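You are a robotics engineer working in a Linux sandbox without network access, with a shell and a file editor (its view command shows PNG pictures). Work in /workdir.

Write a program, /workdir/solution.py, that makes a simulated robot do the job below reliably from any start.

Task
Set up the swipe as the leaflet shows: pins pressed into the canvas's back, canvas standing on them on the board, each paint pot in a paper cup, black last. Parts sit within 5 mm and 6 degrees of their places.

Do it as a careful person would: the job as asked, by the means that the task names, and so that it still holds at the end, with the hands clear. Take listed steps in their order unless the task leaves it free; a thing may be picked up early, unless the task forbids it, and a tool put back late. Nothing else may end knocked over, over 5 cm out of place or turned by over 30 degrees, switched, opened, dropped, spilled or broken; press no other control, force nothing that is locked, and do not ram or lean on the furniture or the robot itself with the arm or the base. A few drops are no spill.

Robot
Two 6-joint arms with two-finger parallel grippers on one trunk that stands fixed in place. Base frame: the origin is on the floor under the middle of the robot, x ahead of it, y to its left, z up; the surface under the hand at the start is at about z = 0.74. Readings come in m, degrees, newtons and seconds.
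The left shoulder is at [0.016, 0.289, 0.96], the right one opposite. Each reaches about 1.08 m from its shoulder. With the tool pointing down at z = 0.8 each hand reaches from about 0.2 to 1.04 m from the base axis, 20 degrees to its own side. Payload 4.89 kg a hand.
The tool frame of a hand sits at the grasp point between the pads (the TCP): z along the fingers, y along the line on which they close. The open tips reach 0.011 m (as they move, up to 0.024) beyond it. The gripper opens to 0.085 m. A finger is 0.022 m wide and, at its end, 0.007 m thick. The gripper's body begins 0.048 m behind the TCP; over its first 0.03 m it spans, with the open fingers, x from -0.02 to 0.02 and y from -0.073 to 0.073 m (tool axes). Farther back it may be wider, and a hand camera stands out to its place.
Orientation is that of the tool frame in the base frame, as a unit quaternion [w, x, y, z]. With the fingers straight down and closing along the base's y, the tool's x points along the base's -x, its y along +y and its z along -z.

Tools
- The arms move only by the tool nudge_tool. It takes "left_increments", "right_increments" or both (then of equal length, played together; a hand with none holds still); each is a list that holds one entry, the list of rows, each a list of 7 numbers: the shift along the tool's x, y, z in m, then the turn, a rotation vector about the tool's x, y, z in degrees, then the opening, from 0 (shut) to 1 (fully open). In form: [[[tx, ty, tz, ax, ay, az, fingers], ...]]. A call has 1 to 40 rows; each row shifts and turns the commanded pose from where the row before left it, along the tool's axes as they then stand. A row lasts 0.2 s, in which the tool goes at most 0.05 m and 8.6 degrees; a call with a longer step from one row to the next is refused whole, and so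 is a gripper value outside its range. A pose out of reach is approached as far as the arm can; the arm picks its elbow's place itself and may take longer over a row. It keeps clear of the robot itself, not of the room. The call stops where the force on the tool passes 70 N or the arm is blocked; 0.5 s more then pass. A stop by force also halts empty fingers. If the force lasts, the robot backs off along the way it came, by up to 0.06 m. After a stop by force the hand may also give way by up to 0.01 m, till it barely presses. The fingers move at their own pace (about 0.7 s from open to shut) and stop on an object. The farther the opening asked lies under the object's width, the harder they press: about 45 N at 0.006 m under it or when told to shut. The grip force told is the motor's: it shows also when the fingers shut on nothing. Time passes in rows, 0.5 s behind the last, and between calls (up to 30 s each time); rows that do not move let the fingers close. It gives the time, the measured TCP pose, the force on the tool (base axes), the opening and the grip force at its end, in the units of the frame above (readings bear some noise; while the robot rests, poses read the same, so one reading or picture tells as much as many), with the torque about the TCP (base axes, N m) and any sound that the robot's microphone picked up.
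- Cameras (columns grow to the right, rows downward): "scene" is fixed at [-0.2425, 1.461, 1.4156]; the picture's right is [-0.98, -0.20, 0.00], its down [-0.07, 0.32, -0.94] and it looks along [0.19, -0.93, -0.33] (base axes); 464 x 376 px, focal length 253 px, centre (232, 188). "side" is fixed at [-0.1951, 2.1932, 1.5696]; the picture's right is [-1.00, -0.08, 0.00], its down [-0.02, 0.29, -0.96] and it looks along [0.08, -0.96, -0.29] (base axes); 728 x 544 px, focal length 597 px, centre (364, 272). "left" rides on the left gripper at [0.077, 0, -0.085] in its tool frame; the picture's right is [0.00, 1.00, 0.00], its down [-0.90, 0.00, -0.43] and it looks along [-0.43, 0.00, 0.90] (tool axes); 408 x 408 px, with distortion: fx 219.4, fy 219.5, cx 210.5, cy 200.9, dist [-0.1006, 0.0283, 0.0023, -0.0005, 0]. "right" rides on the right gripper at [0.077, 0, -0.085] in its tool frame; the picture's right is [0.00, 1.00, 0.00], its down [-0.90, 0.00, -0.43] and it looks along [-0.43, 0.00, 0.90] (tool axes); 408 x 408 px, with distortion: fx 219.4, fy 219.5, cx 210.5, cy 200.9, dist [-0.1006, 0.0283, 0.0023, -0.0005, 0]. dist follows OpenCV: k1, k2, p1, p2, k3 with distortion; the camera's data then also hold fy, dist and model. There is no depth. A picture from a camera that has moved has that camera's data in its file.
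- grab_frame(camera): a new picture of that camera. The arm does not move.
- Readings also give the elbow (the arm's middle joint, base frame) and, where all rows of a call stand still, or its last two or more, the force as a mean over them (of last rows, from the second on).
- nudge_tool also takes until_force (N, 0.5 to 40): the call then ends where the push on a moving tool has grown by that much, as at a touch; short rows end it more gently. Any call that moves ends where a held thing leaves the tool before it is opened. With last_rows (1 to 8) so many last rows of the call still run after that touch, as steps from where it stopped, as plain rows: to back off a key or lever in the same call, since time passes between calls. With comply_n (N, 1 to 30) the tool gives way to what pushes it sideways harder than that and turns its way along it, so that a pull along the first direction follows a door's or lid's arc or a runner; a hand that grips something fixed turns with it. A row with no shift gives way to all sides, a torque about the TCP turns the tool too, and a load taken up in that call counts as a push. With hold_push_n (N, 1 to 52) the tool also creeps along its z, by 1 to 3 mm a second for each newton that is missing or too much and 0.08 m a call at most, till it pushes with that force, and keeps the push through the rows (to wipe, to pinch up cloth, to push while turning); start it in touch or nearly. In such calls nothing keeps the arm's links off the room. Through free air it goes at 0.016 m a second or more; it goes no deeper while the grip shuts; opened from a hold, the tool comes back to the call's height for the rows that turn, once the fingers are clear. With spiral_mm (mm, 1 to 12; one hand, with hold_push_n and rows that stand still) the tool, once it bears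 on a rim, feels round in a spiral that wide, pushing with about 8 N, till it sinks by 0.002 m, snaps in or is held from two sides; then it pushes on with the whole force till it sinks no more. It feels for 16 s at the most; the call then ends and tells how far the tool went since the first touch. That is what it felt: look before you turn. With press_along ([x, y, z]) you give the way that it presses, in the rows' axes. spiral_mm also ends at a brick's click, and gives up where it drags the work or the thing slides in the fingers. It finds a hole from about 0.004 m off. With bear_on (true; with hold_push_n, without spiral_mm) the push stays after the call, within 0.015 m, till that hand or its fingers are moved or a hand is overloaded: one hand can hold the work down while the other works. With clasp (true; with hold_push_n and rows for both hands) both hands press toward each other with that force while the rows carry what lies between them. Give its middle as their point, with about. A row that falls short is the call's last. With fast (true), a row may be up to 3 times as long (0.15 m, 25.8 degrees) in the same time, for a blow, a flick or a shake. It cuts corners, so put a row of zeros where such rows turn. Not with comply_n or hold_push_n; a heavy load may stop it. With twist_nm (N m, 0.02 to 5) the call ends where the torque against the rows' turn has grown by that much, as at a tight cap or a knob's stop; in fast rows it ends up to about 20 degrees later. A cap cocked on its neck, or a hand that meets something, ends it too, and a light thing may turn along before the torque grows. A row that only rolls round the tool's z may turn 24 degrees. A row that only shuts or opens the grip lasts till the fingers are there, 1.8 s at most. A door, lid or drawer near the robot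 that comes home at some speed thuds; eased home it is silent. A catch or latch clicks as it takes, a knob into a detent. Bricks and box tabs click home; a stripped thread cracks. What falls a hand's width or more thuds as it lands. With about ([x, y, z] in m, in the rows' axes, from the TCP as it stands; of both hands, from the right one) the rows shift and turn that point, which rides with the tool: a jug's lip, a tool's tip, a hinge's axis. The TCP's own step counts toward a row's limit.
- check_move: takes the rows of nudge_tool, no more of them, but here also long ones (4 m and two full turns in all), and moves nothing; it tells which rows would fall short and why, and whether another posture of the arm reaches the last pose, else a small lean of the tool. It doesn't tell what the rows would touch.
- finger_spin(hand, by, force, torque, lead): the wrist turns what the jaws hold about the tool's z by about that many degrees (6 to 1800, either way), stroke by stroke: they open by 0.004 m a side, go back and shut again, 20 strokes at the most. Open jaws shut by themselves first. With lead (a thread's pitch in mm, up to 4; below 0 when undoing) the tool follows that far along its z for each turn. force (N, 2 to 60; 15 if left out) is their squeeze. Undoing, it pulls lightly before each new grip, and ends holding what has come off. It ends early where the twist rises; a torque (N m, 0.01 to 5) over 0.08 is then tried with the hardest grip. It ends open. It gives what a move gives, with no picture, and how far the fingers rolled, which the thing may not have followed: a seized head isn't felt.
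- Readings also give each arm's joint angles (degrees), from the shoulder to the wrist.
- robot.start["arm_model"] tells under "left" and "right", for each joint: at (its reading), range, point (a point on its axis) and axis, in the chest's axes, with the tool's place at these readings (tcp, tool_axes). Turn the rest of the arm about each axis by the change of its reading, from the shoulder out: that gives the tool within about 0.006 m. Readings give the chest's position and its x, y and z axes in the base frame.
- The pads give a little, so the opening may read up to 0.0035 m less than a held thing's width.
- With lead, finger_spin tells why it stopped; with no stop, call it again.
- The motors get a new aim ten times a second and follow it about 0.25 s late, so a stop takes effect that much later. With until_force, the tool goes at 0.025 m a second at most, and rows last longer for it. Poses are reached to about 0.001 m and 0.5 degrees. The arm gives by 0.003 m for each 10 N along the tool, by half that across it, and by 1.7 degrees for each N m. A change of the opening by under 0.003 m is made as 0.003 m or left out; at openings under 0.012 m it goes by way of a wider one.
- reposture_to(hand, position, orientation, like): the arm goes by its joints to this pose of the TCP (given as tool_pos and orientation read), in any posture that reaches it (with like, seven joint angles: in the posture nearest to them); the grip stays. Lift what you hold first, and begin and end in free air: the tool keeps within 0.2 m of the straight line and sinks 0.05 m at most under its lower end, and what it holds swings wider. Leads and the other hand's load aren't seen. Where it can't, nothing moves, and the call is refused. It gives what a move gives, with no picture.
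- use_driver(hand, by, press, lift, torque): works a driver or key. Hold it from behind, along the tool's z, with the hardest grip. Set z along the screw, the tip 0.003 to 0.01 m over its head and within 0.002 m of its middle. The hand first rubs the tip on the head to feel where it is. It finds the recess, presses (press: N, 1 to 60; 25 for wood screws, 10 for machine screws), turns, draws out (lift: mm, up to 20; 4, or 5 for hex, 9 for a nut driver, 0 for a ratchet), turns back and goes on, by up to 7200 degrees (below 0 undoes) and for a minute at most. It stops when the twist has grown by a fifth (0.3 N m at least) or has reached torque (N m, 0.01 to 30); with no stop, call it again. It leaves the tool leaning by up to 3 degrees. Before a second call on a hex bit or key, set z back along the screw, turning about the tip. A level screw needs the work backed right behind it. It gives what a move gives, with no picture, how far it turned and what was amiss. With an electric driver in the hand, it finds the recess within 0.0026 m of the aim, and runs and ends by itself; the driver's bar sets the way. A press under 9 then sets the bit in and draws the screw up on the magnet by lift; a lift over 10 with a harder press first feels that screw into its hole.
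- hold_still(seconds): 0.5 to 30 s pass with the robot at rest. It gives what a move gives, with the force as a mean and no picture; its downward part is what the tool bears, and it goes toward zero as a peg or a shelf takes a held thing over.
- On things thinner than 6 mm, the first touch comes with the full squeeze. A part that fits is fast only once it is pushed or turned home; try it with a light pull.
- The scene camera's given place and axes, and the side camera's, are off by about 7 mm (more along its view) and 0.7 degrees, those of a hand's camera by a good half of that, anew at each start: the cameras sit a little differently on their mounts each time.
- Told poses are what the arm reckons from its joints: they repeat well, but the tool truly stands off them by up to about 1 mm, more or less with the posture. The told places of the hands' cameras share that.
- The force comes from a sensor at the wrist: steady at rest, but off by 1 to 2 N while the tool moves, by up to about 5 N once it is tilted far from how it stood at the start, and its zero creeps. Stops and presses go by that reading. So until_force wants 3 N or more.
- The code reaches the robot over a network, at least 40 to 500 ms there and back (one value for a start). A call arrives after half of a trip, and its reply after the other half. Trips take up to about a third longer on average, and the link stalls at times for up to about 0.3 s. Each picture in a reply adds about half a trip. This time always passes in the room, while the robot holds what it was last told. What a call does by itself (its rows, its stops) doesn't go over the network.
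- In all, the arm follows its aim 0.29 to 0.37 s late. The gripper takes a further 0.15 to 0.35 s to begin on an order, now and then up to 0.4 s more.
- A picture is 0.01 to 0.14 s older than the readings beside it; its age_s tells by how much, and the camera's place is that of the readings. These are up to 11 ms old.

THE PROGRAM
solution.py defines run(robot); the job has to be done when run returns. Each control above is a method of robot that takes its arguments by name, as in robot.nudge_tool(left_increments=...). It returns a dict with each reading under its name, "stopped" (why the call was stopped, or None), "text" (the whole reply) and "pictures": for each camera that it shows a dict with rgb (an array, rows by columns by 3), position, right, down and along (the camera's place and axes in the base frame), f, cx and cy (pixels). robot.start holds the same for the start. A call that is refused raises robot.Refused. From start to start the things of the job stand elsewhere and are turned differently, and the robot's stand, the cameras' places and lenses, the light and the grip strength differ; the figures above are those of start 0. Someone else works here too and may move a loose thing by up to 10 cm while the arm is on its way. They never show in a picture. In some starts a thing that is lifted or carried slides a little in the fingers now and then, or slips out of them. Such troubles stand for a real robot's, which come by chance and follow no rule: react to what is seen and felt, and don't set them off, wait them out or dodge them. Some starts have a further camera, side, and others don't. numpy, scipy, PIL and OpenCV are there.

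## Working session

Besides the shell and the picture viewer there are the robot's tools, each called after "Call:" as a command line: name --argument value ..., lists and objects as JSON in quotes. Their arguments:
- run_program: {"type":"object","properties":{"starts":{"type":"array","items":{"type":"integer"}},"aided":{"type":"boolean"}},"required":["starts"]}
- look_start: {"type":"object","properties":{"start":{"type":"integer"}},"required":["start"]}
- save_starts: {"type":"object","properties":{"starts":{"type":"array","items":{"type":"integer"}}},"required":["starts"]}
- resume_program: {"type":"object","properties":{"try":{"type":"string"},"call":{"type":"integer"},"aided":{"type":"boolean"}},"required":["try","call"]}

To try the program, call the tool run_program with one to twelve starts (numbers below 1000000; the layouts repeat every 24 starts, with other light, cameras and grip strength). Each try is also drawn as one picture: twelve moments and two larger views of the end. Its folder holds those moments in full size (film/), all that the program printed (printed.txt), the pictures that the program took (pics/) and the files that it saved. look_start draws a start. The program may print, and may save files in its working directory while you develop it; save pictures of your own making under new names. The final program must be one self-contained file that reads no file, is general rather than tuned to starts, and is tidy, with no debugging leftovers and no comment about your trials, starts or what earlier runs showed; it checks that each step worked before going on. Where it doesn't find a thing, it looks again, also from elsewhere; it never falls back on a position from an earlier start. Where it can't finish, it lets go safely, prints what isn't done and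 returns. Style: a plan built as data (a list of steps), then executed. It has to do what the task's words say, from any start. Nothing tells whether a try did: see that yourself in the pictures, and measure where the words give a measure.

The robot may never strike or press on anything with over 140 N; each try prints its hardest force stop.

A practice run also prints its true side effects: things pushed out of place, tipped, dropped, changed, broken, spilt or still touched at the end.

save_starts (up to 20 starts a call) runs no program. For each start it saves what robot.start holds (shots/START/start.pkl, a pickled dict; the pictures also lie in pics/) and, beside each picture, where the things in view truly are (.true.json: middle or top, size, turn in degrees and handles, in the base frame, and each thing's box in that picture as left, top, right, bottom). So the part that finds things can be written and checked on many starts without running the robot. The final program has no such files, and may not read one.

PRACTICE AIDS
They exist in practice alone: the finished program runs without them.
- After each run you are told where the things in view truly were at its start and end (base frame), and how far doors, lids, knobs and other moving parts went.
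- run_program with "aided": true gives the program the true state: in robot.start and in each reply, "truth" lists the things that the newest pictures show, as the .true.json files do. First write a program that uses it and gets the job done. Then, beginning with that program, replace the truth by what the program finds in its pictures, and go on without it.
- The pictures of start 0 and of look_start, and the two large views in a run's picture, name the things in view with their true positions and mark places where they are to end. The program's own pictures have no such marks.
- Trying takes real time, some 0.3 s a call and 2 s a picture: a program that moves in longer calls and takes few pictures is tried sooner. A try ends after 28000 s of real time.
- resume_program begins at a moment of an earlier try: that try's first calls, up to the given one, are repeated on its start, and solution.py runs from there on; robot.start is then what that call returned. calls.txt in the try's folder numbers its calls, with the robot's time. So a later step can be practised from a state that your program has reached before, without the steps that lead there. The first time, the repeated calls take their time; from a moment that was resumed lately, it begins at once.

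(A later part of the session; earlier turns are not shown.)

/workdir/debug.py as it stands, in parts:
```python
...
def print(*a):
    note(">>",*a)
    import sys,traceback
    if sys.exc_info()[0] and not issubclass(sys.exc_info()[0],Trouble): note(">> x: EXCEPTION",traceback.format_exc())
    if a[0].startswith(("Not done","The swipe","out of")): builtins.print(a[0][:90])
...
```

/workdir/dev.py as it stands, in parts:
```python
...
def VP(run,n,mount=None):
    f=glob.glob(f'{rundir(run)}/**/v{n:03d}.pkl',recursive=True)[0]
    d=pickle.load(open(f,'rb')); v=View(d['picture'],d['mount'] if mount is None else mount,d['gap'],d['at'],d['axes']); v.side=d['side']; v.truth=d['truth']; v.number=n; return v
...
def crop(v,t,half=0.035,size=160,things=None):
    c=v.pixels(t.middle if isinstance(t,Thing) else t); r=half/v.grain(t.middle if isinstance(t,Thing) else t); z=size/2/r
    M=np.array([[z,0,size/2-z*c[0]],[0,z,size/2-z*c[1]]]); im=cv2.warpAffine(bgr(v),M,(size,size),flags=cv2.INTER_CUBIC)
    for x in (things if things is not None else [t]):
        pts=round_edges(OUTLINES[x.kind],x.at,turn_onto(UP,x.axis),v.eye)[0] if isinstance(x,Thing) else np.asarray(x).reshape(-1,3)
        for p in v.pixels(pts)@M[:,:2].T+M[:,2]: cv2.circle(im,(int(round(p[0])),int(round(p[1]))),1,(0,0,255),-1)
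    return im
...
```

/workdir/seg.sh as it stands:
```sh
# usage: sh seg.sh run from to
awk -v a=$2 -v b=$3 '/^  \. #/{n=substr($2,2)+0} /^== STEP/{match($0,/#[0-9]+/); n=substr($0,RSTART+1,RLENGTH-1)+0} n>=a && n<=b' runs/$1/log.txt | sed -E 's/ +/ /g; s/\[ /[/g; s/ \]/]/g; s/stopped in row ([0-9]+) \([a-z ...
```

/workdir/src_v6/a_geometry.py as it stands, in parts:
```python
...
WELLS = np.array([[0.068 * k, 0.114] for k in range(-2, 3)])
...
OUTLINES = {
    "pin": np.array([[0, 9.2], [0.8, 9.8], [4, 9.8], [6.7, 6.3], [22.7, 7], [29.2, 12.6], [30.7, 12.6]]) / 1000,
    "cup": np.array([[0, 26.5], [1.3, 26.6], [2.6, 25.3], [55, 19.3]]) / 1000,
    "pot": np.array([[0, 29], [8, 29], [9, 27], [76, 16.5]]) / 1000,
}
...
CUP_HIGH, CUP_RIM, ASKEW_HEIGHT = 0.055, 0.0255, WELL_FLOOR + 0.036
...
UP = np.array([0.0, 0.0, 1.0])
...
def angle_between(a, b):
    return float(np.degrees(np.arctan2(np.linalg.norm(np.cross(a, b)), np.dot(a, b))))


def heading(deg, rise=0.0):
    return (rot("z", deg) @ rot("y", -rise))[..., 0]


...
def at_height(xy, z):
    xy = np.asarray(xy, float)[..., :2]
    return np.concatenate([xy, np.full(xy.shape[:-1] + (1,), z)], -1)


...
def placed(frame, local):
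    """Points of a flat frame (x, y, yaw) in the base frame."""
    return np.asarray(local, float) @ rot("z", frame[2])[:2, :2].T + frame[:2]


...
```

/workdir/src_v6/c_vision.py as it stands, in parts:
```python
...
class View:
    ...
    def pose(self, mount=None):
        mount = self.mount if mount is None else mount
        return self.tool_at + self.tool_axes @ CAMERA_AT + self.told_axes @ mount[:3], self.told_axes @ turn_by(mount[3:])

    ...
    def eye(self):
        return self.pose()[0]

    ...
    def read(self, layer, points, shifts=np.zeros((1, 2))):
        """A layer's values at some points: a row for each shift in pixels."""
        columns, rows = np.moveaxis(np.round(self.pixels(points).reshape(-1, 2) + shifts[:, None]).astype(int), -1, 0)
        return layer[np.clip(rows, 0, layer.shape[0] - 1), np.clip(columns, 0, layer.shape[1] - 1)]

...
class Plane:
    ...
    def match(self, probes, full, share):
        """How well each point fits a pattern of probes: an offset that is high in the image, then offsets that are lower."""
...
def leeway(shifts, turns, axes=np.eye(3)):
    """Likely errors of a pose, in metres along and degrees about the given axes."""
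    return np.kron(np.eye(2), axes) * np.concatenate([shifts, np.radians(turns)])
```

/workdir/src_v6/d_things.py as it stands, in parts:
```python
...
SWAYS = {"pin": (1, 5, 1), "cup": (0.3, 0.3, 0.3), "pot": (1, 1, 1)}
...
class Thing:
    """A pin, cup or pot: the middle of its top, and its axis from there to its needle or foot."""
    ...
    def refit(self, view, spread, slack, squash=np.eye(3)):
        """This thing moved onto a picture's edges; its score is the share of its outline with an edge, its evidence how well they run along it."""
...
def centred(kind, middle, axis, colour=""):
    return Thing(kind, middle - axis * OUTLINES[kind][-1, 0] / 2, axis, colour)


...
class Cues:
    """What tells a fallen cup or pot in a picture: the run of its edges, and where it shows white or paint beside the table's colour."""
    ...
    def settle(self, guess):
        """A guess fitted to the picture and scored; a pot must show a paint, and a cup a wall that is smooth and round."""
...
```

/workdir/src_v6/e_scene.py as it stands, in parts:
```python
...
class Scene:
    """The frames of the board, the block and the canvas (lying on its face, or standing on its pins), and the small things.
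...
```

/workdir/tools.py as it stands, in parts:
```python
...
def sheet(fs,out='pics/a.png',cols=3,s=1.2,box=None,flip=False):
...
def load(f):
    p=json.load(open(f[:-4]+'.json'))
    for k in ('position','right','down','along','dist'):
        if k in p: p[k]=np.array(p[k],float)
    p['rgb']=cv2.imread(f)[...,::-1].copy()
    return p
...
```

View /workdir/pics/a.png

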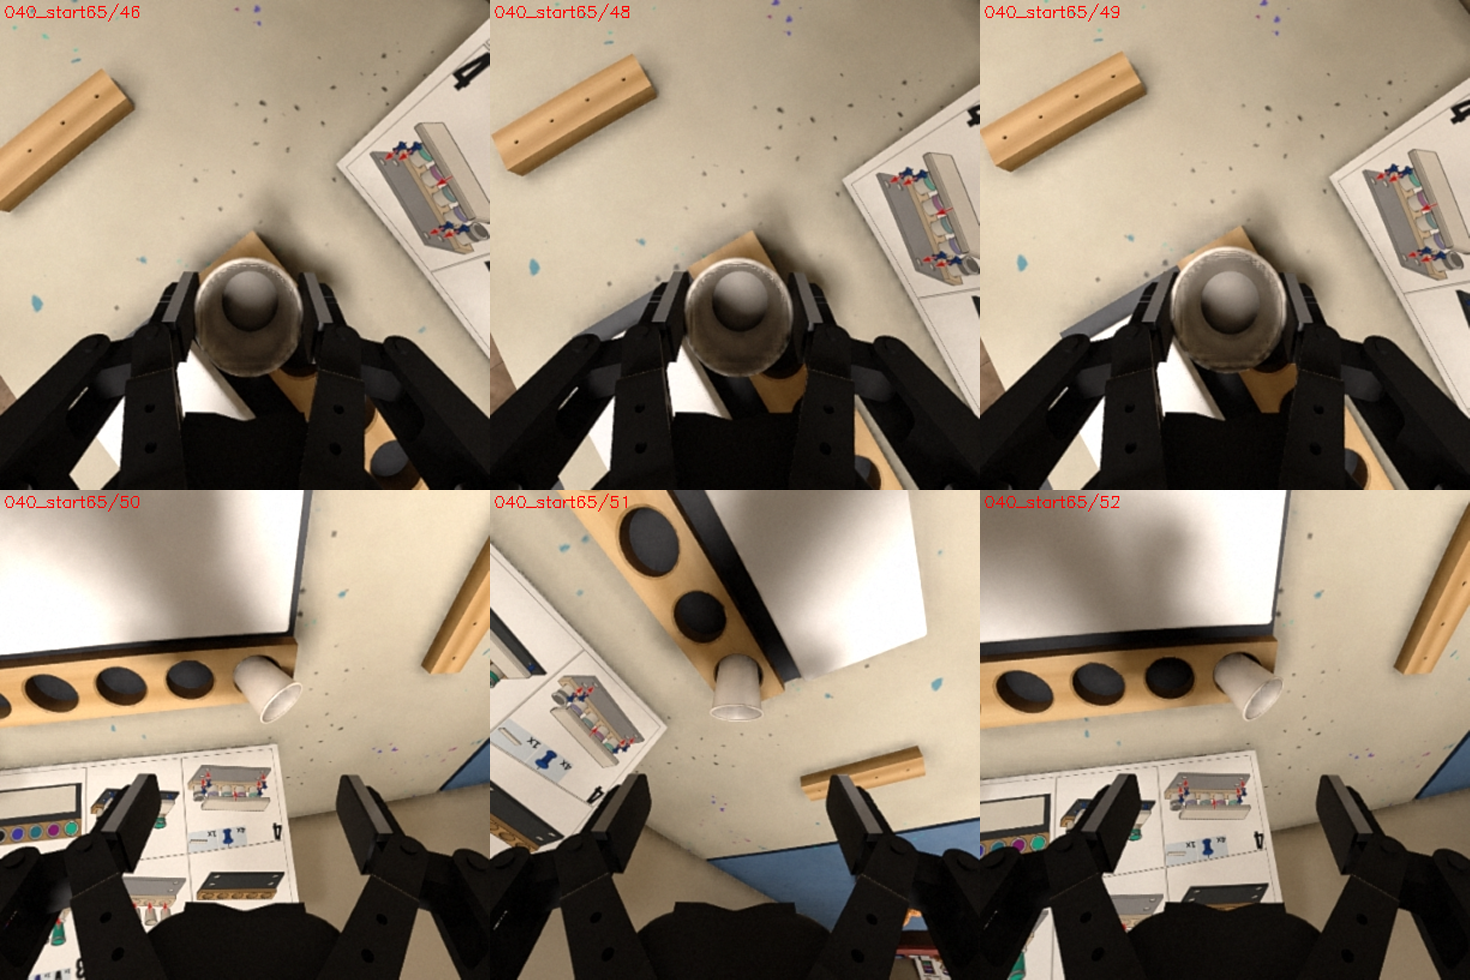

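```bash
cd /workdir && cat > heldstat.py <<'E'
import glob,re,numpy as np,pickle
rows=[]
for f in sorted(glob.glob('runs/03[0-9]*/log.txt')+glob.glob('runs/04*/log.txt')):
    L=open(f).read().split('\n'); n=None; lean=None
    for i,l in enumerate(L):
        m=re.match(r'  look v(\d+)',l)
        if m: n=int(m[1])
        m=re.match(r"\s+\('(\w+)', ([\d.]+), ([\d.]+), (\d+)\)",l)
        if m: lean=int(m[4])
        m=re.match(r'   TRUTH (\w+) prior-true \[([^\]]*)\] tilt (\d+) (\S+) seen-true \[([^\]]*)\]',l)
        if m:
            t=L[i-1].split(']')[1].split()
            rows.append((f[5:-8],n,m[1],lean,np.array(m[2].split(),float),np.array(m[5].split(),float),float(t[0]),float(t[1]),m[3],m[4]))
np.set_printoptions(precision=1,suppress=True)
for kind in('cup','pot'):
    r=[x for x in rows if x[2]==kind]
    print(kind,len(r),'prior',np.percentile([np.linalg.norm(x[4]) for x in r],[50,90,99]),'seen',np.percentile([np.linalg.norm(x[5]) for x in r],[50,90,99]))
    for x in r:
        if max(np.linalg.norm(x[4]),np.linalg.norm(x[5]))>3.6: print('  ',*x)
E
python heldstat.py; cat heldtest.py | head -40
```

```text
cup 150 prior [ 1.   4.4 14.5] seen [ 3.7  5.4 16.5]
   038_start48 53 cup 5 [-0.1  1.   0.3] [-2.   0.7  4.4] 0.99 0.72 0 0
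   038_start48 57 cup 5 [0.8 1.  0.5] [-1.7  0.5  4.4] 0.96 0.72 0 0
   038_start48 59 cup 5 [-2.2  0.8  3.7] [-2.   0.6  3.9] 0.96 0.75 0 0
   038_start49 57 cup 30 [-0.7  0.  -0.7] [-4.1  0.1  2.4] 0.69 0.77 0 0
   038_start49 59 cup 30 [-4.2  0.4  2.3] [-4.7  0.5  2.1] 0.58 0.78 0 1
   038_start50 59 cup 10 [ 0.3  0.4 -0.1] [-2.   0.4  4.1] 0.72 0.79 0 0
   038_start50 63 cup 5 [-0.1 -0.1  0.7] [-2.1  1.   4.8] 0.76 0.81 0 1
   038_start50 67 cup 5 [-0.2 -2.5 -0.8] [-0.5 -2.5  3. ] 0.67 0.39 0 5
   038_start50 68 cup 5 [ 1.4 -2.8 12.8] [ 1.6 -2.4 16.8] 0.75 0.24 0 6
   038_start52 37 cup 20 [-0.4  0.4  0.4] [-1.4  0.4  4. ] 1.0 0.75 0 0
   038_start52 41 cup 15 [-0.4  0.7 -0.4] [-2.4  0.6  3.5] 1.0 0.76 0 0
   038_start52 49 cup 5 [ 0.1  0.6 -4. ] [0.1 0.4 0.5] 0.71 0.67 0 0
   038_start52 54 cup 5 [-0.1  0.4  0.4] [-2.1  0.1  4.7] 0.96 0.75 0 0
   038_start52 56 cup 5 [-2.2  0.3  4.2] [-2.1  0.3  4.3] 1.0 0.7 0 0
   038_start53 39 cup 20 [-0.7  0.9  0.5] [-2.7  0.7  4.4] 0.54 0.7 0 0
   038_start53 55 cup 5 [ 0.4 -1.3 -0.3] [-1.5 -0.8  3.7] 0.88 0.69 0 0
   038_start53 57 cup 5 [-1.8 -0.7  3.8] [-1.7 -0.3  3.8] 0.99 0.7 0 0
   038_start63 66 cup 10 [ 0.3 -0.1 -0.2] [-1.9 -0.3  4. ] 0.63 0.74 0 0
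   038_start67 57 cup 30 [-0.  -0.4  0.6] [-3.2 -0.5  3.5] 0.42 0.76 0 1
   038_start67 67 cup 15 [-0.6 -0.7 -0.1] [-3.5 -0.2  4. ] 0.71 0.75 0 0
   038_start67 68 cup 15 [-2.8  0.4  4.2] [-2.4  0.5  4.9] 0.46 0.93 1 1
   038_start67 72 cup 15 [ 0.2 -0.8  0.2] [-2.1 -0.4  3.6] 0.58 0.78 0 0
   038_start67 74 cup 15 [-2.4 -0.2  3.2] [-2.1 -0.   3.3] 0.65 0.78 0 0
   038_start68 44 cup 35 [-0.7  0.5  0.4] [-4.2  0.5  2.5] 0.5 0.9 0 0
   038_start68 52 cup 30 [ 0.5 -2.1 -1. ] [-2.9 -1.9  1.4] 0.67 0.86 0 4
   038_start68 56 cup 20 [ 0.3 -0.2 -0.3] [-1.8 -0.4  4. ] 0.57 0.78 0 0
   038_start68 60 cup 15 [-3.   0.1 -8.4] [-1.6  0.4  1.5] 0.79 0.74 0 0
   038_start68 61 cup 15 [-1.4  0.8  1.6] [-1.5  0.9  5.1] 0.91 0.7 0 0
   038_start68 65 cup 10 [ 1.1  0.8 -0.2] [-1.9  0.2  3.2] 0.52 0.86 0 1
   038_start70 54 cup 20 [-1.   0.2  3.7] [-1.2  0.1  3.2] 0.82 0.82 0 0
   038_start71 46 cup 20 [ 0.6 -1.1  0.2] [-1.6 -0.5  3.8] 0.81 0.73 0 1
   038_start71 50 cup 15 [ 0.8 -0.   0.3] [-1.4 -0.   4.5] 0.77 0.74 0 0
   038_start71 65 cup 5 [-1.1 -0.6  0.7] [-1.9 -0.   3.8] 0.96 0.88 0 1
   038_start95 44 cup 20 [ 0.4 -0.3 -0. ] [-1.6 -0.   4.2] 0.85 0.74 0 0
   038_start95 48 cup 15 [-0.4  0.3  0.2] [-2.3  0.2  4. ] 1.0 0.75 0 1
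   038_start95 52 cup 10 [ 0.1 -1.3  0.8] [-2.3 -0.5  4.7] 0.86 0.85 0 1
   038_start95 56 cup 10 [ 0.5 -1.3 -0.1] [-1.7 -0.8  3.6] 0.93 0.87 0 0
   040_start54 51 cup 25 [-0.5  0.5 -0.2] [-2.3 -0.   6.2] 0.97 0.71 0 0
   040_start54 57 cup 20 [-0.8  0.1  3.5] [-1.3  0.1  3.5] 1.0 0.88 0 1
   040_start54 66 cup 10 [-0.3 -0.6 -0.5] [-3.  -0.5  2.8] 0.72 0.69 0 0
   040_start55 47 cup 10 [-10.1  -0.9 -53.3] [ -6.9  -1.3 -50. ] 0.54 0.38 0 0
   040_start55 69 cup 10 [ 0.1  0.1 -0.3] [-2.3  0.4  3.6] 0.77 0.88 0 0
   040_start55 81 cup 5 [0.1 1.8 0.8] [-1.9  0.8  5.1] 0.86 0.84 0 1
   040_start56 57 cup 30 [ 0.5  0.8 -0.4] [-2.   0.7  3.5] 0.85 0.85 0 0
   040_start56 74 cup 10 [-0.4  1.5  0.4] [-0.8  1.3  4.1] 0.59 0.81 0 1
   040_start57 37 cup 25 [ 0.3 -1.2  0.2] [-1.6 -0.1  3.8] 0.81 0.79 0 0
   040_start57 41 cup 20 [1.2 0.3 0.1] [-0.4  0.5  4.1] 1.0 0.78 0 0
   040_start57 45 cup 15 [0.7 0.2 0.5] [-1.5  0.2  4.4] 0.73 0.74 0 0
   040_start57 51 cup 10 [ 0.3 -0.5 -0.1] [-1.8 -0.6  3.6] 0.87 0.89 0 0
   040_start58 42 cup 20 [-2.5 -0.2 -0.1] [-2.1 -0.2  4.5] 0.78 0.85 0 1
   040_start58 44 cup 20 [-1.5 -0.4  4.3] [-1.6 -0.4  4. ] 0.8 0.84 1 2
   040_start58 52 cup 10 [-0.7 -0.5  0.8] [-2.8 -0.1  5. ] 0.8 0.8 0 0
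   040_start58 65 cup 5 [-0.1  0.2  0.2] [-2.6 -0.1  4. ] 0.8 0.88 0 0
   040_start59 43 cup 20 [ 0.5  0.5 -0.1] [-1.3  0.8  4.1] 0.7 0.78 0 1
   040_start59 47 cup 15 [-0.  -0.2  0.1] [-2.  -0.   4.1] 0.81 0.79 0 0
   040_start59 51 cup 10 [ 0.6 -0.8  0.1] [-1.6 -0.7  4.5] 0.79 0.79 0 0
   040_start59 58 cup 10 [-0.1  0.1 -0.2] [-2.3  0.3  3.9] 0.69 0.69 0 0
   040_start59 65 cup 10 [ 0.2 -1.1 -0.4] [-1.8 -1.   4. ] 0.89 0.86 0 0
   040_start60 51 cup 20 [-1.7 -0.   3.3] [-1.6  0.   3.2] 0.84 0.83 0 0
   040_start60 55 cup 15 [-0.4  1.   0.7] [-2.8  0.7  4.6] 0.74 0.81 0 0
   040_start60 63 cup 5 [ 0.2 -0.2  0.1] [-2.  -0.1  4.2] 0.88 0.7 0 0
   040_start60 67 cup 5 [ 0.1  0.6 -0.1] [-2.2  0.7  3.9] 0.83 0.79 0 0
   040_start60 69 cup 5 [-2.2  0.   3.8] [-1.9 -0.1  3.9] 0.88 0.69 0 0
   040_start61 43 cup 20 [ 0.1 -1.2  0.1] [-2.1 -0.6  4. ] 0.92 0.79 0 1
   040_start61 51 cup 10 [0.  1.6 0.5] [-2.   0.4  4.7] 0.66 0.7 0 1
   040_start62 55 cup 25 [-0.5 -0.4 -0.6] [-3.8 -0.5  1.9] 0.92 0.9 0 4
   040_start62 67 cup 10 [0.3 0.7 0.9] [-1.7  0.6  5. ] 0.96 0.72 0 0
   040_start62 69 cup 10 [-2.1  0.8  4.6] [-2.4  1.   4.6] 0.96 0.73 0 0
   040_start64 43 cup 35 [ 4.4  0.4 -6.3] [ 3.7  0.5 -6.9] 0.66 0.3 0 0
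   040_start64 44 cup 35 [ 3.6 -0.9 -7.1] [ 5.7 -1.  -5.4] 0.83 0.74 1 0
   040_start64 46 cup 35 [ 6.1 -0.  -5.7] [ 5.8 -0.2 -6. ] 0.58 0.81 0 1
   040_start64 67 cup 15 [0.4 0.7 0.4] [-1.9  0.4  4.3] 0.81 0.7 0 0
   040_start64 68 cup 15 [1.2 0.1 7.6] [ 0.2 -0.1  5.8] 0.59 0.56 0 6
   040_start64 85 cup 15 [-1.3 -0.3  0.2] [-2.5 -0.2  3.9] 0.79 0.79 82 83
   040_start65 46 cup 30 [ 1.3 -1.1  1. ] [ 0.8 -1.   8.7] 0.69 0.6 0 0
   040_start65 48 cup 30 [ 1.2 -0.5  8.8] [ 3.9 -0.5 11.6] 0.77 0.44 1 0
   040_start65 49 cup 30 [-1.7 -1.1 15.6] [-2.  -1.  15.8] 0.65 0.43 0 5
   040_start66 49 cup 30 [-0.7  0.3  0.4] [-4.2  0.3  2.7] 0.38 0.83 0 1
   040_start66 59 cup 20 [ 0.6 -1.   0.5] [-0.5 -0.1  3.6] 0.9 0.7 0 1
   040_start66 67 cup 10 [-0.3  0.7  2.2] [-1.6  0.5  5.1] 0.88 0.53 0 0
   040_start66 68 cup 10 [-1.   0.4  4.5] [-0.9  0.3  4.2] 0.86 0.82 0 0
pot 166 prior [0.9 3.2 9.9] seen [1.3 4.2 8.6]
   038_start49 75 pot 40 [-1.  -0.6  0.6] [-2.  -0.3  6.1] 0.88 0.88 0 0
   038_start49 79 pot 30 [-0.3 -0.5  0.4] [-0.9  0.3  4.1] 0.77 0.74 0 0
   038_start49 89 pot 20 [ 0.7 -0.4  1.4] [ 0.1 -0.1  4.7] 1.0 0.78 0 0
   038_start52 78 pot 10 [-0.1 -0.5  0.3] [-1.8 -0.3  3.2] 0.88 0.76 0 0
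   038_start52 80 pot 10 [-1.8 -0.8  3.3] [-1.6 -0.5  3.2] 0.86 0.69 0 1
   038_start53 79 pot 5 [0.2 0.2 0.5] [-1.7 -0.1  3.6] 0.91 0.57 0 0
   038_start53 81 pot 5 [-2.4 -0.3  3.8] [-1.9 -0.2  3.9] 0.91 0.64 0 1
   038_start63 77 pot 10 [-0.7  0.6  0.7] [-1.5  0.8  3.8] 0.79 0.57 0 0
   038_start63 84 pot 30 [-0.3  1.4  0.3] [-3.5  0.6  4.1] 0.74 0.79 0 0
   038_start63 92 pot 15 [1.  0.5 0.4] [0.2 1.  3.5] 0.74 0.82 0 0
   038_start63 102 pot 15 [-0.2 -0.7  1.3] [-1.9 -0.3  4. ] 0.71 0.68 0 0
   038_start63 104 pot 15 [-1.1 -0.6  3.4] [-1.  -0.7  3.4] 0.74 0.68 0 1
   038_start67 86 pot 30 [-0.3  0.9 -0. ] [-2.4  1.   4.6] 0.93 0.92 0 0
   038_start67 90 pot 25 [-0.4  0.5  1.2] [-1.1  1.2  4.5] 0.79 0.77 0 0
   038_start67 94 pot 20 [ 0.8 -0.4  0.3] [-0.6  0.3  3.9] 0.8 0.75 0 0
   038_start70 80 pot 40 [ 0.9 -0.3  0.1] [0.4 0.3 4.5] 0.81 0.81 0 0
   038_start70 90 pot 10 [-1.   0.4  0. ] [-2.3  0.5  3.9] 0.84 0.83 0 0
   038_start95 76 pot 10 [-0.1  0.4 -5.4] [-0.7  0.7  2.3] 0.89 0.69 0 1
   040_start55 94 pot 25 [-2.9 -3.8 -0.1] [-2.5 -3.2  0.4] 0.38 0.29 80 83
   040_start55 97 pot 25 [-0.1 -0.2  3.9] [-0.2 -0.1  4. ] 0.83 0.86 0 6
   040_start55 99 pot 25 [ 0.3 -0.3  3.9] [ 0.2 -0.5  3.9] 0.83 0.89 0 6
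   040_start55 103 pot 10 [-0.  -0.2  0.2] [-1.5  0.2  3.3] 0.79 0.69 0 0
   040_start55 105 pot 10 [-1.8  0.1  3.2] [-1.8  0.2  3.1] 0.85 0.7 0 1
   040_start55 109 pot 5 [ 0.1 -0.2  0.2] [-0.3  0.3  3.9] 0.86 0.64 0 0
   040_start56 82 pot 25 [-3.6 -1.  -5.5] [-1.3 -0.6 -1.7] 0.51 0.71 0 1
   040_start56 83 pot 25 [-4.4 -0.5 -5.2] [-4.6 -0.3 -5.1] 0.7 0.57 0 0
   040_start56 84 pot 25 [-4.7 -0.2 -4.7] [-5.3 -0.6 -5. ] 0.58 0.54 0 1
   040_start56 85 pot 25 [-5.  -1.5 -5.2] [-4.6 -1.4 -5.4] 0.69 0.56 0 1
   040_start56 86 pot 25 [ -7.4  -1.3 -12.4] [ -7.5  -1.5 -12.2] 0.74 0.22 0 1
   040_start56 87 pot 25 [ -8.1  -1.3 -12.1] [-5.4 -1.3 -9.5] 0.64 0.54 0 1
   040_start58 69 pot 20 [-0.5 -0.4  0.4] [-2.4 -0.5  2.9] 0.76 0.83 0 0
   040_start58 85 pot 10 [-1.1 -0.2  0.6] [-2.4 -0.2  3.4] 0.91 0.79 0 1
   040_start59 83 pot 25 [ 2.  -1.  -3.3] [ 1.1 -0.9 -0.2] 0.94 0.88 0 0
   040_start59 97 pot 10 [0.2 0.9 0.4] [-1.2  0.7  3.4] 0.94 0.79 0 0
   040_start64 92 pot 40 [ 0.5 -0.1 -0.1] [-0.7  0.4  5. ] 0.91 0.91 0 1
from dev import *
import re
cv2.setNumThreads(1)
def cases():
    out=[]
    for f in sorted(glob.glob('runs/0*/log.txt')):
        run=f.split('/')[1]; look=None
        for l in open(f):
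            if 'look v' in l: look=int(l.split()[1][1:])
            m=re.match(r'   TRUTH (\w+) prior-true \[(.*?)\] tilt (\d+) (\S+) (\S+)',l)
            if m and m[4]!='None':
                off=np.array(m[2].split(),float)/1000; kind=m[1]; H={'pin':0.022,'cup':0.0275,'pot':0.038}[kind]
                gone=np.linalg.norm(off)>0.04
                if int(m[3])>(7 if gone else 3) or not gone and int(m[4])>3: continue
                v=VP(run,look); ts=[t for t in v.truth if kind in t['name']]
                if gone:
                    # the truth nearest to the prior
                    c=min((np.array(t['centre'])+v.tool_axes@off for t in ts),key=lambda c:np.linalg.norm(c+UP*H-v.tool_at))
                    out.append((run,look,kind,Thing(kind,c+UP*H,-UP),None))
                else:
                    t=min(ts,key=lambda t:np.linalg.norm(t['centre']-v.tool_at)); c=np.array(t['centre'])
                    if np.linalg.norm(off)>0.006: continue
                    out.append((run,look,kind,Thing(kind,c+v.tool_axes@off+UP*H,-UP),c+UP*H))
    return out
if __name__=='__main__':
    cs=cases(); pickle.dump([(r,l,k,t.at,tr) for r,l,k,t,tr in cs],open('held.pkl','wb')); print(Counter((c[2],c[4] is None) for c in cs))
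    ims=[]
    for run,look,kind,t,tr in [c for c in cs if c[2]=='cup' and c[4] is not None][::3]+[c for c in cs if c[2]=='cup' and c[4] is None][::2]:
        v=VP(run,look); ax=v.tool_axes; sq=np.eye(3)-np.outer(ax[:,1],ax[:,1])*(1-v.gap/CUP_WIDE)
        pts=round_edges(OUTLINES['cup'],t.at if tr is None else tr,sq@turn_onto(UP,t.axis),v.eye)[0]
        im=crop(v,t.at,0.045,220,things=[pts[v.shows(pts)]]); cv2.putText(im,f'{run[1:3]}_{run[9:]}/{look}',(3,14),0,0.4,(0,0,255),1); ims.append(im)
    sheet(ims,cols=8,s=1)
```

```bash
cd /workdir && sh seg.sh 040_start56 300 325 170 | grep -v "board marks"; cat > held2.py <<'E'
from dev import *
import re,sys
cv2.setNumThreads(1)
def cases():
    out=[]
    for f in sorted(glob.glob('runs/03[6-9]*/log.txt')+glob.glob('runs/04*/log.txt')):
        run=f.split('/')[1]; look=None; first=False
        for l in open(f):
            if 'look v' in l: look=int(l.split()[1][1:])
            if l.startswith('   hover'): first=True
            m=re.match(r'   TRUTH (cup|pot) prior-true \[(.*?)\] tilt (\d+) (\S+) (\S+)',l)
            if m and m[4]!='None':
                off=np.array(m[2].split(),float)/1000; kind=m[1]; H={'cup':0.0275,'pot':0.038}[kind]
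                was,first=first,False
                if not was or np.linalg.norm(off)>0.02 or int(m[3])>3 or int(m[4])>7: continue
                v=VP(run,look); ts=[t for t in v.truth if kind in t['name']]
                t=min(ts,key=lambda t:np.linalg.norm(t['centre']-v.tool_at)); c=np.array(t['centre'])
                out.append((run,look,kind,c+v.tool_axes@off+UP*H,c,int(m[4])))
    return out
if not os.path.exists('held2.pkl') or 'new' in sys.argv: pickle.dump(cases(),open('held2.pkl','wb'))
CS=pickle.load(open('held2.pkl','rb')); VS_=[VP(c[0],c[1]) for c in CS]
def test(name,f,verbose=False):
    for kind in('cup','pot'):
        E=[]
        for (run,look,k,at,c,tilt),v in zip(CS,VS_):
            if k!=kind: continue
            s=f(v,Thing(k,at,-UP)); e=(s.middle-c)*1000; E.append([np.hypot(*e[:2]),e[2],s.score,s.evidence,angle_between(s.axis,-UP)-tilt])
            if verbose and (E[-1][0]>2.2 or abs(e[2])>5): print('   ',run,look,np.round((at+UP*-OUTLINES[k][-1,0]/2-c)*1000,1),np.round(e,1),round(s.score,2),round(s.evidence,2),tilt,round(angle_between(v.pose()[1][:,2],-UP)))
        E=np.array(E); print(name,kind,len(E),'horiz',np.percentile(E[:,0],[50,90,97,100]).round(1),'vert',np.percentile(E[:,1],[0,5,50,95,100]).round(1),'score',np.percentile(E[:,2],[0,5,50]).round(2),'evid',np.percentile(E[:,3],[0,5,50]).round(2))
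if __name__=='__main__':
    test('prior',lambda v,t:t); test('now',see_held,True)
E
python held2.py
```

```text
 . #301 807.5 r [0.9517 -0.3203 0.8612] e[-0.6 0.5 -0.2] F[0.5 0.7 -1.9] g0.0739 0.1 
 . #302 810.5 r [0.9515 -0.3201 0.8209] e[-0.8 0.7 -0.3] F[0.8 -0.1 -0.8] g0.0739 0.1 
 . #303 812.1 r [0.9516 -0.3202 0.8211] e[-0.7 0.6 -0.1] F[0.5 0.3 -1.2] g0.0576 23.3 
 . #304 817.7 r [0.8629 0.1276 0.9166] e[-1.3 -0. -1.5] F[0.6 0.6 -1.5] g0.0573 23.6 
 look v082 right
 tight [1.0418 0.1218 4.4223] 0.51 0.71 0.0573 23.6
 TRUTH pot prior-true [-3.6 -1. -5.5] tilt 0 1 seen-true [-1.3 -0.6 -1.7] 2
 . #306 819.7 r [0.8639 0.1273 0.9031] e[-1.6 -0.4 -1.5] F[1.8 0.1 -1.4] g0.0573 23.6 
 . #307 823.2 r [0.8647 0.1279 0.8449] e[-0.8 0.2 15.3] F[1.9 0.9 1.1] g0.0573 24.0 @15 the force on the t
 down [0.5113 0.2735 6.8]
 . #308 824.6 r [0.8648 0.1281 0.8448] e[0.1 0.2 14.9] F[1.6 0.8 1.6] g0.0573 23.8 @4 the force on the to
 down again [0.6113 0.4735 6.7]
 . #309 828.0 r [0.8633 0.1275 0.9177] e[-0.9 -0.1 -0.4] F[0.5 0.6 -1.4] g0.0573 23.3 
 look v083 right
 tight [-0.008 -0.0173 0.0294] 0.7 0.57 0.0573 23.3
 TRUTH pot prior-true [-4.4 -0.5 -5.2] tilt 0 0 seen-true [-4.6 -0.3 -5.1] 0
 . #311 830.0 r [0.8648 0.1274 0.9029] e[-0.2 -0.4 -0.6] F[0.6 0.8 -0.5] g0.0573 23.4 
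 . #312 833.5 r [0.8642 0.1283 0.8447] e[-0.8 0.5 16.2] F[0.8 1.8 1.3] g0.0573 23.5 @14 the force on the t
 down [0.044 0.647 6.5731]
 . #313 834.9 r [0.8642 0.1283 0.8446] e[0. 0. 14.9] F[1.1 1.2 1.2] g0.0573 23.7 @4 the force on the to
 down again [0.044 0.647 6.4731]
 . #314 838.3 r [0.8641 0.1274 0.9174] e[-0.1 -0.3 -0.7] F[0.5 0.5 -1.2] g0.0573 23.1 
 look v084 right
 tight [-0.2526 -0.1943 -0.4406] 0.58 0.54 0.0573 23.1
 TRUTH pot prior-true [-4.7 -0.2 -4.7] tilt 0 1 seen-true [-5.3 -0.6 -5.] 1
 . #316 840.3 r [0.8642 0.1274 0.9031] e[0.1 -0.6 -0.3] F[0.5 -0.1 -1.8] g0.0573 23.4 
 . #317 843.8 r [0.8642 0.1274 0.8451] e[0.1 -0.6 16.7] F[1.1 0.4 0.7] g0.0573 24.0 @14 the force on the t
 down [0.1847 -0.3322 7.463]
 . #318 845.2 r [0.8643 0.1274 0.845] e[0.1 0. 14.9] F[1.1 0.5 2.1] g0.0573 23.3 @4 the force on the to
 down again [0.2847 -0.3322 7.363]
 . #319 848.6 r [0.864 0.1275 0.9175] e[-0. -0.2 -0.1] F[0.4 0.7 -0.8] g0.0573 23.3 
 look v085 right
 tight [0.2554 -0.0868 -0.0235] 0.69 0.56 0.0573 23.3
 TRUTH pot prior-true [-5. -1.5 -5.2] tilt 0 1 seen-true [-4.6 -1.4 -5.4] 0
 . #321 850.6 r [0.8642 0.1275 0.9026] e[0.2 -0.7 -0.2] F[0.8 0.7 -1.5] g0.0573 23.5 
 . #322 853.8 r [0.8637 0.1272 0.8521] e[-0.3 -1. 24.3] F[2. 0.6 1.] g0.0573 24.0 @12 the force on the t
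 down [-0.329 -0.771 14.3894]
>> magenta pot in its cup: the pot doesn't go into its place
 look v086 right
 tight [-0.0435 -0.0926 0.159] 0.74 0.22 0.0573 24.0
 TRUTH pot prior-true [-7.4 -1.3 -12.4] tilt 0 1 seen-true [-7.5 -1.5 -12.2] 0
 . #324 858.7 r [0.6988 0.3288 0.8452] e[-0.4 -0.5 -0.6] F[0.6 0.2 -1.4] g0.0573 23.5 
 look v087 right
 tight [2.6478 -0.0274 2.5335] 0.64 0.54 0.0573 23.5
 TRUTH pot prior-true [-8.1 -1.3 -12.1] tilt 0 1 seen-true [-5.4 -1.3 -9.5] 0
prior cup 111 horiz [0.7 1.6 2.4 3. ] vert [-2.2 -0.8 -0.1  0.6  8.9] score [1. 1. 1.] evid [1. 1. 1.]
prior pot 109 horiz [0.7 1.2 1.5 2.9] vert [-2.6 -0.8 -0.2  0.4  6.5] score [1. 1. 1.] evid [1. 1. 1.]
    038_start49 57 [-0.5 -0.8  0.3] [-1.2 -2.4 -3.6] 0.69 0.71 0 5
    038_start50 63 [ 0.2  0.1 -0.7] [ 0.3  2.5 -4.5] 0.77 0.81 1 30
    038_start50 67 [-2.  -1.5  0.8] [-2.1 -1.4 -2.9] 0.6 0.39 5 20
    038_start52 37 [ 0.2  0.6 -0.2] [ 2.1  1.7 -3.2] 0.96 0.76 0 45
    038_start52 41 [-0.5  0.6  0.5] [ 1.2  3.2 -3. ] 1.0 0.78 0 40
    038_start52 54 [-0.3  0.3 -0.4] [ 1.2  2.2 -4.6] 1.0 0.73 0 30
    038_start53 39 [ 0.5  1.1 -0.2] [ 3.6  2.  -3.2] 0.54 0.7 0 45
    038_start53 47 [-0.7 -0.3 -0.5] [-1.1 -2.  -4.8] 0.78 0.81 0 15
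    038_start63 52 [-0.1 -0.1 -0. ] [ 2.3  0.7 -2.6] 0.89 0.77 0 50
    038_start63 66 [-0.1 -0.3  0.1] [ 1.6  2.2 -3.7] 0.67 0.75 0 36
    038_start67 63 [ 0.6  0.3 -0. ] [ 1.1  2.5 -2.3] 0.91 0.68 1 46
    038_start67 67 [ 0.3 -0.9 -0.1] [ 2.1 -1.  -4.8] 0.71 0.75 0 11
    038_start67 72 [ 0.6 -0.5 -0.2] [ 1.8  2.5 -2.8] 0.62 0.76 0 41
    038_start68 50 [-1.8  1.6  0.5] [-0.2  4.7 -6.2] 0.69 0.55 3 4
    038_start68 56 [-0.  -0.4  0.2] [ 1.9  2.5 -3.1] 0.64 0.77 0 46
    038_start71 46 [-0.1 -1.2 -0.4] [ 2.9  0.6 -3.1] 0.7 0.71 1 45
    038_start71 50 [-0.3 -0.6 -0.5] [ 1.4  2.1 -3.9] 0.82 0.75 0 41
    038_start95 44 [-0.3 -0.4 -0.1] [ 2.7  1.  -3.3] 0.89 0.78 0 46
    038_start95 48 [-0.   0.5 -0.1] [ 1.5  2.9 -3.2] 0.96 0.75 1 41
    040_start54 51 [0.2 0.6 0.4] [ 4.4  1.6 -4.7] 0.93 0.71 0 51
    040_start54 66 [ 0.6 -0.1  0.5] [ 2.1  2.7 -2.3] 0.73 0.71 0 36
    040_start55 81 [ 1.5  1.1 -0.8] [ 1.5 -1.  -5.3] 0.77 0.86 1 21
    040_start56 61 [ 0.1 -0.4  0.1] [ 1.8  2.3 -2. ] 0.93 0.78 0 51
    040_start57 37 [ 0.6 -1.  -0.3] [ 2.4  1.8 -2.8] 0.81 0.81 0 51
    040_start57 45 [-0.4 -0.4 -0.7] [ 1.1  2.4 -4. ] 0.77 0.73 0 41
    040_start58 52 [-0.7 -0.3 -0.9] [-0.7 -1.8 -5.6] 0.8 0.8 0 15
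    040_start58 63 [-0.1  0.4 -0.6] [ 1.4  1.9 -5. ] 0.7 0.83 1 20
    040_start59 43 [-0.6  0.4 -0.1] [ 2.9  1.  -5.8] 0.83 0.65 1 45
    040_start59 47 [ 0.2 -0.1 -0.1] [ 1.4  2.6 -3.5] 0.73 0.8 0 41
    040_start59 58 [-0.1  0.1  0.2] [ 1.2  2.7 -3.5] 0.73 0.71 0 36
    040_start60 63 [ 0.1 -0.3 -0.1] [ 1.3  2.  -4. ] 0.92 0.74 0 30
    040_start60 67 [-0.6  0.2  0.1] [ 0.7  2.4 -3.8] 0.88 0.79 0 30
    040_start61 43 [ 0.7 -1.  -0.1] [ 2.9  1.7 -2.9] 0.93 0.84 1 45
    040_start61 51 [-1.3  0.9 -0.5] [ 1.1  2.4 -4.2] 0.75 0.68 1 35
    040_start61 55 [ 0.9 -0.3 -0.4] [ 1.9 -2.6 -3.6] 1.0 0.8 0 35
    040_start62 53 [0.3 0.3 0.2] [ 1.7  2.8 -6.8] 0.64 0.49 0 1
    040_start62 67 [-0.7  0.2 -0.9] [ 0.8  2.5 -4.6] 1.0 0.73 0 35
    040_start64 43 [0.1 0.4 7.7] [ 1.1 -0.   8. ] 0.8 0.31 0 10
    040_start64 67 [-0.7  0.1 -0.5] [ 1.1  2.5 -3.6] 0.85 0.75 0 40
    040_start66 67 [ 0.6  0.4 -2.2] [ 0.8 -0.3 -5.3] 0.88 0.53 0 15
now cup 111 horiz [1.3 3.1 3.4 4.7] vert [-6.8 -5.1 -2.9  0.3  8. ] score [0.   0.54 0.79] evid [0.24 0.54 0.77]
    038_start49 79 [ 0.7  0.2 -0.2] [ 1.2  2.6 -3.1] 0.79 0.76 0 56
    038_start50 72 [-0.   0.5 -0.2] [ 1.4  2.3 -1.8] 0.73 0.8 0 45
    038_start52 60 [-0.2  0.1 -0.4] [ 1.9  1.3 -1.6] 0.85 0.81 0 50
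    038_start53 61 [-0.4 -0.1 -0.7] [ 2.2  0.9 -2.7] 0.67 0.81 0 46
    038_start63 84 [-0.3  1.4 -0.1] [ 3.7  2.9 -1.7] 0.76 0.78 0 55
    038_start68 77 [ 0.  -0.1 -0.5] [ 0.8  2.2 -1.9] 0.85 0.78 0 51
    038_start70 94 [0.9 0.3 0.1] [ 1.4  2.  -2.6] 0.71 0.61 0 30
    038_start71 69 [ 0.4  0.1 -0.1] [ 2.5  1.4 -2. ] 0.79 0.8 0 45
    040_start54 82 [-0.7  0.7 -0.4] [ 1.9  1.9 -1.9] 0.76 0.77 0 51
    040_start55 97 [ 1.2  2.7 -2.6] [ 1.2  2.5 -2.7] 0.83 0.86 6 24
    040_start56 78 [-1.2  0.1 -0.3] [ 2.4 -1.5 -1.5] 0.76 0.83 0 56
    040_start56 82 [1.3 0.3 6.5] [ 1.7  1.7 -1.3] 0.68 0.75 1 51
    040_start58 69 [ 0.7  0.1 -0.2] [ 2.7  1.6 -1.8] 0.83 0.76 0 45
    040_start59 93 [ 0.8  0.4 -0.2] [ 1.5 -1.7 -2.5] 0.88 0.75 0 41
    040_start64 92 [-0.3 -0.3 -0.2] [ 3.1  2.2 -3.4] 0.91 0.91 1 65
now pot 109 horiz [0.8 2.4 2.9 4.6] vert [-3.8 -2.9 -0.5  0.4  0.8] score [0.51 0.67 0.83] evid [0.49 0.56 0.73]
```

```bash
cd /workdir && cat > x.py <<'E'
from held2 import *
def mk(lat,vert,sw,pen,slides=(0,4,8),ev=1):
    def f(view,thing):
        axes, soft = view.tool_axes, thing.kind == "cup"
        squash = np.eye(3) - 0.04 * soft * np.outer(axes[:, 1], axes[:, 1]) + 0.02 * soft * np.outer(axes[:, 0], axes[:, 0])
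        spread = leeway([lat,lat,vert], np.array(SWAYS[thing.kind])*sw)
        fits = [replace(thing, at=thing.at - UP*s/1000).refit(view, spread, 0.004, squash) for s in slides]
        return max(fits, key=lambda fit: fit.score + ev*fit.evidence - pen * np.linalg.norm(fit.at - thing.at))
    return f
test('a',mk(0.0002,0.001,1,40),True)
test('b',mk(0.0001,0.001,1,40))
test('c',mk(0.0003,0.0005,1,40))
test('d',mk(0.0002,0.001,1,20,ev=2),True)
E
python x.py
```

```text
    038_start50 67 [-2.  -1.5  0.8] [-2.  -1.5 -3. ] 0.56 0.38 5 20
    038_start68 50 [-1.8  1.6  0.5] [-2.   1.4 -7.8] 0.62 0.59 3 4
    038_start68 60 [0.7 0.3 8.9] [0.5 0.3 8.3] 0.7 0.35 0 41
    040_start55 81 [ 1.5  1.1 -0.8] [ 1.5  1.1 -5.1] 0.62 0.46 1 21
    040_start56 65 [-0.8 -2.8  0.2] [-0.9 -2.9 -4. ] 0.67 0.75 0 6
    040_start58 42 [-1.4 -2.  -0.8] [-1.5 -2.1 -4.7] 0.44 0.85 1 5
    040_start62 53 [0.3 0.3 0.2] [ 0.1  0.1 -7.5] 0.43 0.67 0 1
    040_start64 88 [-0.8  2.5 -0.1] [-0.8  2.3 -0.6] 0.62 0.63 3 75
a cup 111 horiz [0.7 1.5 2.4 3.1] vert [-7.8 -4.6 -0.5  0.4  8.3] score [0.34 0.4  0.65] evid [0.23 0.41 0.68]
    040_start55 97 [ 1.2  2.7 -2.6] [ 1.2  2.6 -2.8] 0.83 0.86 6 24
    040_start56 82 [1.3 0.3 6.5] [1.5 0.1 6.4] 0.68 0.5 1 51
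a pot 109 horiz [0.6 1.1 1.6 2.8] vert [-3.6 -1.3 -0.3  0.5  6.4] score [0.44 0.57 0.76] evid [0.47 0.55 0.72]
b cup 111 horiz [0.7 1.5 2.4 3.1] vert [-7.8 -4.5 -0.5  0.4  4.8] score [0.   0.37 0.64] evid [0.23 0.45 0.68]
b pot 109 horiz [0.7 1.1 1.6 2.9] vert [-3.6 -1.4 -0.4  0.5  6.4] score [0.44 0.56 0.75] evid [0.44 0.55 0.72]
c cup 111 horiz [0.8 1.5 2.4 3. ] vert [-4.8 -4.2 -0.3  0.5  4.8] score [0.28 0.37 0.64] evid [0.23 0.46 0.69]
c pot 109 horiz [0.6 1.2 1.7 2.8] vert [-4.  -0.9 -0.2  0.4  6.5] score [0.4  0.55 0.79] evid [0.47 0.55 0.72]
    038_start50 67 [-2.  -1.5  0.8] [-2.  -1.5 -3. ] 0.56 0.38 5 20
    038_start68 50 [-1.8  1.6  0.5] [-2.   1.4 -7.8] 0.62 0.59 3 4
    040_start56 65 [-0.8 -2.8  0.2] [-0.9 -2.9 -4. ] 0.67 0.75 0 6
    040_start58 42 [-1.4 -2.  -0.8] [-1.5 -2.1 -8.5] 0.45 0.89 1 5
    040_start64 88 [-0.8  2.5 -0.1] [-0.8  2.3 -0.6] 0.62 0.63 3 75
d cup 111 horiz [0.7 1.5 2.4 3.1] vert [-8.5 -4.4 -0.6  0.4  4.8] score [0.   0.39 0.65] evid [0.23 0.45 0.69]
    040_start55 97 [ 1.2  2.7 -2.6] [  1.2   2.6 -10.6] 0.92 0.9 6 24
d pot 109 horiz [0.6 1.1 1.6 2.9] vert [-10.6  -1.9  -0.4   0.5   2.2] score [0.44 0.58 0.77] evid [0.47 0.56 0.73]
```

```bash
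cd /workdir && cat > x.py <<'E'
from held2 import *
def mk(pen,dead,slides=(0,4,8),ev=1):
    def f(view,thing):
        axes, soft = view.tool_axes, thing.kind == "cup"
        squash = np.eye(3) - 0.04 * soft * np.outer(axes[:, 1], axes[:, 1]) + 0.02 * soft * np.outer(axes[:, 0], axes[:, 0])
        spread = leeway([0.0007,0.0005,0.001], np.array(SWAYS[thing.kind]),axes)
        fits = [replace(thing, at=thing.at - UP*s/1000).refit(view, spread, 0.004, squash) for s in slides]
        b= max(fits, key=lambda fit: fit.score + ev*fit.evidence - pen * np.linalg.norm(fit.at - thing.at))
        d=(b.middle-thing.middle)[2]
        return replace(b,at=thing.at+UP*d*(abs(d)>dead),axis=thing.axis)
    return f
test('a',mk(40,0.0045),True)
test('b',mk(30,0.0045,ev=2),True)
E
python x.py
```

```text
    038_start50 67 [-2.  -1.5  0.8] [-2.  -1.5  0.8] 0.57 0.38 5 20
    038_start67 57 [-0.2  0.5 -0.5] [-0.2  0.5 -8.4] 0.54 0.7 1 5
    038_start68 50 [-1.8  1.6  0.5] [-1.8  1.6 -6.9] 0.62 0.79 3 4
    038_start68 60 [0.7 0.3 8.9] [0.7 0.3 8.9] 0.66 0.57 0 41
    040_start56 65 [-0.8 -2.8  0.2] [-0.8 -2.8  0.2] 0.67 0.81 0 6
    040_start58 42 [-1.4 -2.  -0.8] [-1.4 -2.  -5.7] 0.63 0.86 1 5
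    040_start62 53 [0.3 0.3 0.2] [ 0.3  0.3 -7.6] 0.71 0.87 0 1
    040_start64 88 [-0.8  2.5 -0.1] [-0.8  2.5 -0.1] 0.79 0.71 3 75
a cup 111 horiz [0.7 1.6 2.4 3. ] vert [-8.4 -1.4 -0.1  0.5  8.9] score [0.32 0.5  0.7 ] evid [0.24 0.47 0.71]
    038_start67 84 [ 0.9 -0.  -0.7] [ 0.9 -0.  -5.3] 0.93 0.92 0 5
    040_start55 97 [ 1.2  2.7 -2.6] [ 1.2  2.7 -2.6] 0.83 0.86 6 24
    040_start56 82 [1.3 0.3 6.5] [1.3 0.3 6.5] 0.57 0.52 1 51
a pot 109 horiz [0.7 1.2 1.5 2.9] vert [-5.3 -0.9 -0.2  0.4  6.5] score [0.46 0.57 0.82] evid [0.49 0.54 0.73]
    038_start49 57 [-0.5 -0.8  0.3] [-0.5 -0.8 -7.7] 0.5 0.84 0 5
    038_start50 67 [-2.  -1.5  0.8] [-2.  -1.5  0.8] 0.57 0.38 5 20
    038_start68 50 [-1.8  1.6  0.5] [-1.8  1.6 -6.9] 0.62 0.79 3 4
    038_start68 60 [0.7 0.3 8.9] [0.7 0.3 8.9] 0.66 0.57 0 41
    040_start56 65 [-0.8 -2.8  0.2] [-0.8 -2.8  0.2] 0.67 0.81 0 6
    040_start58 42 [-1.4 -2.  -0.8] [-1.4 -2.  -5.7] 0.63 0.86 1 5
    040_start62 53 [0.3 0.3 0.2] [ 0.3  0.3 -7.6] 0.71 0.87 0 1
    040_start64 88 [-0.8  2.5 -0.1] [-0.8  2.5 -0.1] 0.79 0.71 3 75
b cup 111 horiz [0.7 1.6 2.4 3. ] vert [-7.7 -1.4 -0.1  0.5  8.9] score [0.  0.5 0.7] evid [0.25 0.48 0.73]
    038_start67 84 [ 0.9 -0.  -0.7] [ 0.9 -0.  -5.3] 0.93 0.92 0 5
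    040_start55 97 [ 1.2  2.7 -2.6] [  1.2   2.7 -10.3] 1.0 0.9 6 24
b pot 109 horiz [0.7 1.2 1.5 2.9] vert [-10.3  -0.9  -0.2   0.4   3.8] score [0.46 0.56 0.82] evid [0.49 0.55 0.73]
```

```bash
cd /workdir && cat > x.py <<'E'
from dev import *
sc=Scene(); sc.board=np.array([0.7503,0.0604,-90.0]); sc.standing=sc.board.copy(); sc.wells=['unknown']+['empty']*4
well=placed(sc.board,WELLS[0]); print(well)
ims=[]
for n in range(50,62):
    v=VP('040_start65',n); cues=Cues(v,[])
    for tilt,h,off in ((45,ASKEW_HEIGHT,0.007),(32,0.786,0.007)):
        gs=[centred('cup',at_height(well,h)-off*heading(w),heading(w,tilt-90)) for w in range(0,360,15)]
        ss=[cues.match(g)[0] for g in gs]; g=gs[int(np.argmax(ss))]; f=cues.settle(g)
        print(n,tilt,np.argmax(ss)*15,round(max(ss),2),'->',f.middle,round(angle_between(f.axis,-UP)),round(f.score,2),round(f.evidence,2),round(cues.match(f)[0],2))
    ims.append(crop(v,f,0.05,220))
    m=copy.copy(v); m.rgb=np.dstack([cues.white*255]*3); ims.append(crop(m,f,0.05,220))
sheet(ims,cols=6,s=1)
E
python x.py
```

```text
[0.8643 0.1964]
50 45 240 0.4 -> [0.8694 0.2044 0.7866] 41 0.57 0.58 0.48
50 32 240 0.52 -> [0.8681 0.2025 0.7858] 32 0.49 0.62 0.54
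51 45 240 0.37 -> [0.8678 0.2023 0.7865] 42 0.35 0.47 0.36
51 32 240 0.46 -> [0.8681 0.203  0.7862] 33 0.4 0.54 0.49
52 45 240 0.4 -> [0.8675 0.2029 0.7874] 44 0.33 0.49 0.41
52 32 240 0.49 -> [0.8679 0.2024 0.7862] 33 0.4 0.62 0.54
53 45 240 0.37 -> [0.8691 0.2037 0.7861] 39 0.54 0.58 0.5
53 32 240 0.54 -> [0.8685 0.2027 0.786 ] 34 0.54 0.61 0.54
54 45 240 0.42 -> [0.8676 0.2022 0.7857] 41 0.22 0.74 0.47
54 32 240 0.66 -> [0.8677 0.2021 0.7856] 32 0.58 0.82 0.69
55 45 240 0.33 -> [0.8675 0.2015 0.786 ] 41 0.13 0.56 0.28
55 32 240 0.42 -> [0.8671 0.2014 0.7846] 32 0.42 0.64 0.42
56 45 240 0.38 -> [0.869  0.2043 0.7868] 41 0.53 0.54 0.48
56 32 240 0.51 -> [0.868  0.2025 0.7856] 32 0.44 0.6 0.52
57 45 240 0.32 -> [0.8678 0.2022 0.7867] 42 0.29 0.45 0.33
57 32 240 0.41 -> [0.8676 0.2018 0.7863] 32 0.26 0.49 0.4
58 45 240 0.4 -> [0.8686 0.2037 0.7867] 40 0.35 0.55 0.46
58 32 240 0.48 -> [0.868  0.2025 0.7854] 32 0.36 0.64 0.5
59 45 240 0.41 -> [0.8691 0.2043 0.7867] 41 0.56 0.57 0.5
59 32 240 0.54 -> [0.868  0.2025 0.7856] 32 0.46 0.63 0.54
60 45 240 0.43 -> [0.8676 0.2022 0.786 ] 41 0.23 0.73 0.39
60 32 240 0.66 -> [0.8679 0.202  0.7857] 32 0.52 0.82 0.68
61 45 240 0.25 -> [0.8683 0.2027 0.7863] 41 0.34 0.55 0.25
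61 32 240 0.41 -> [0.8673 0.2014 0.7846] 31 0.46 0.63 0.42
```

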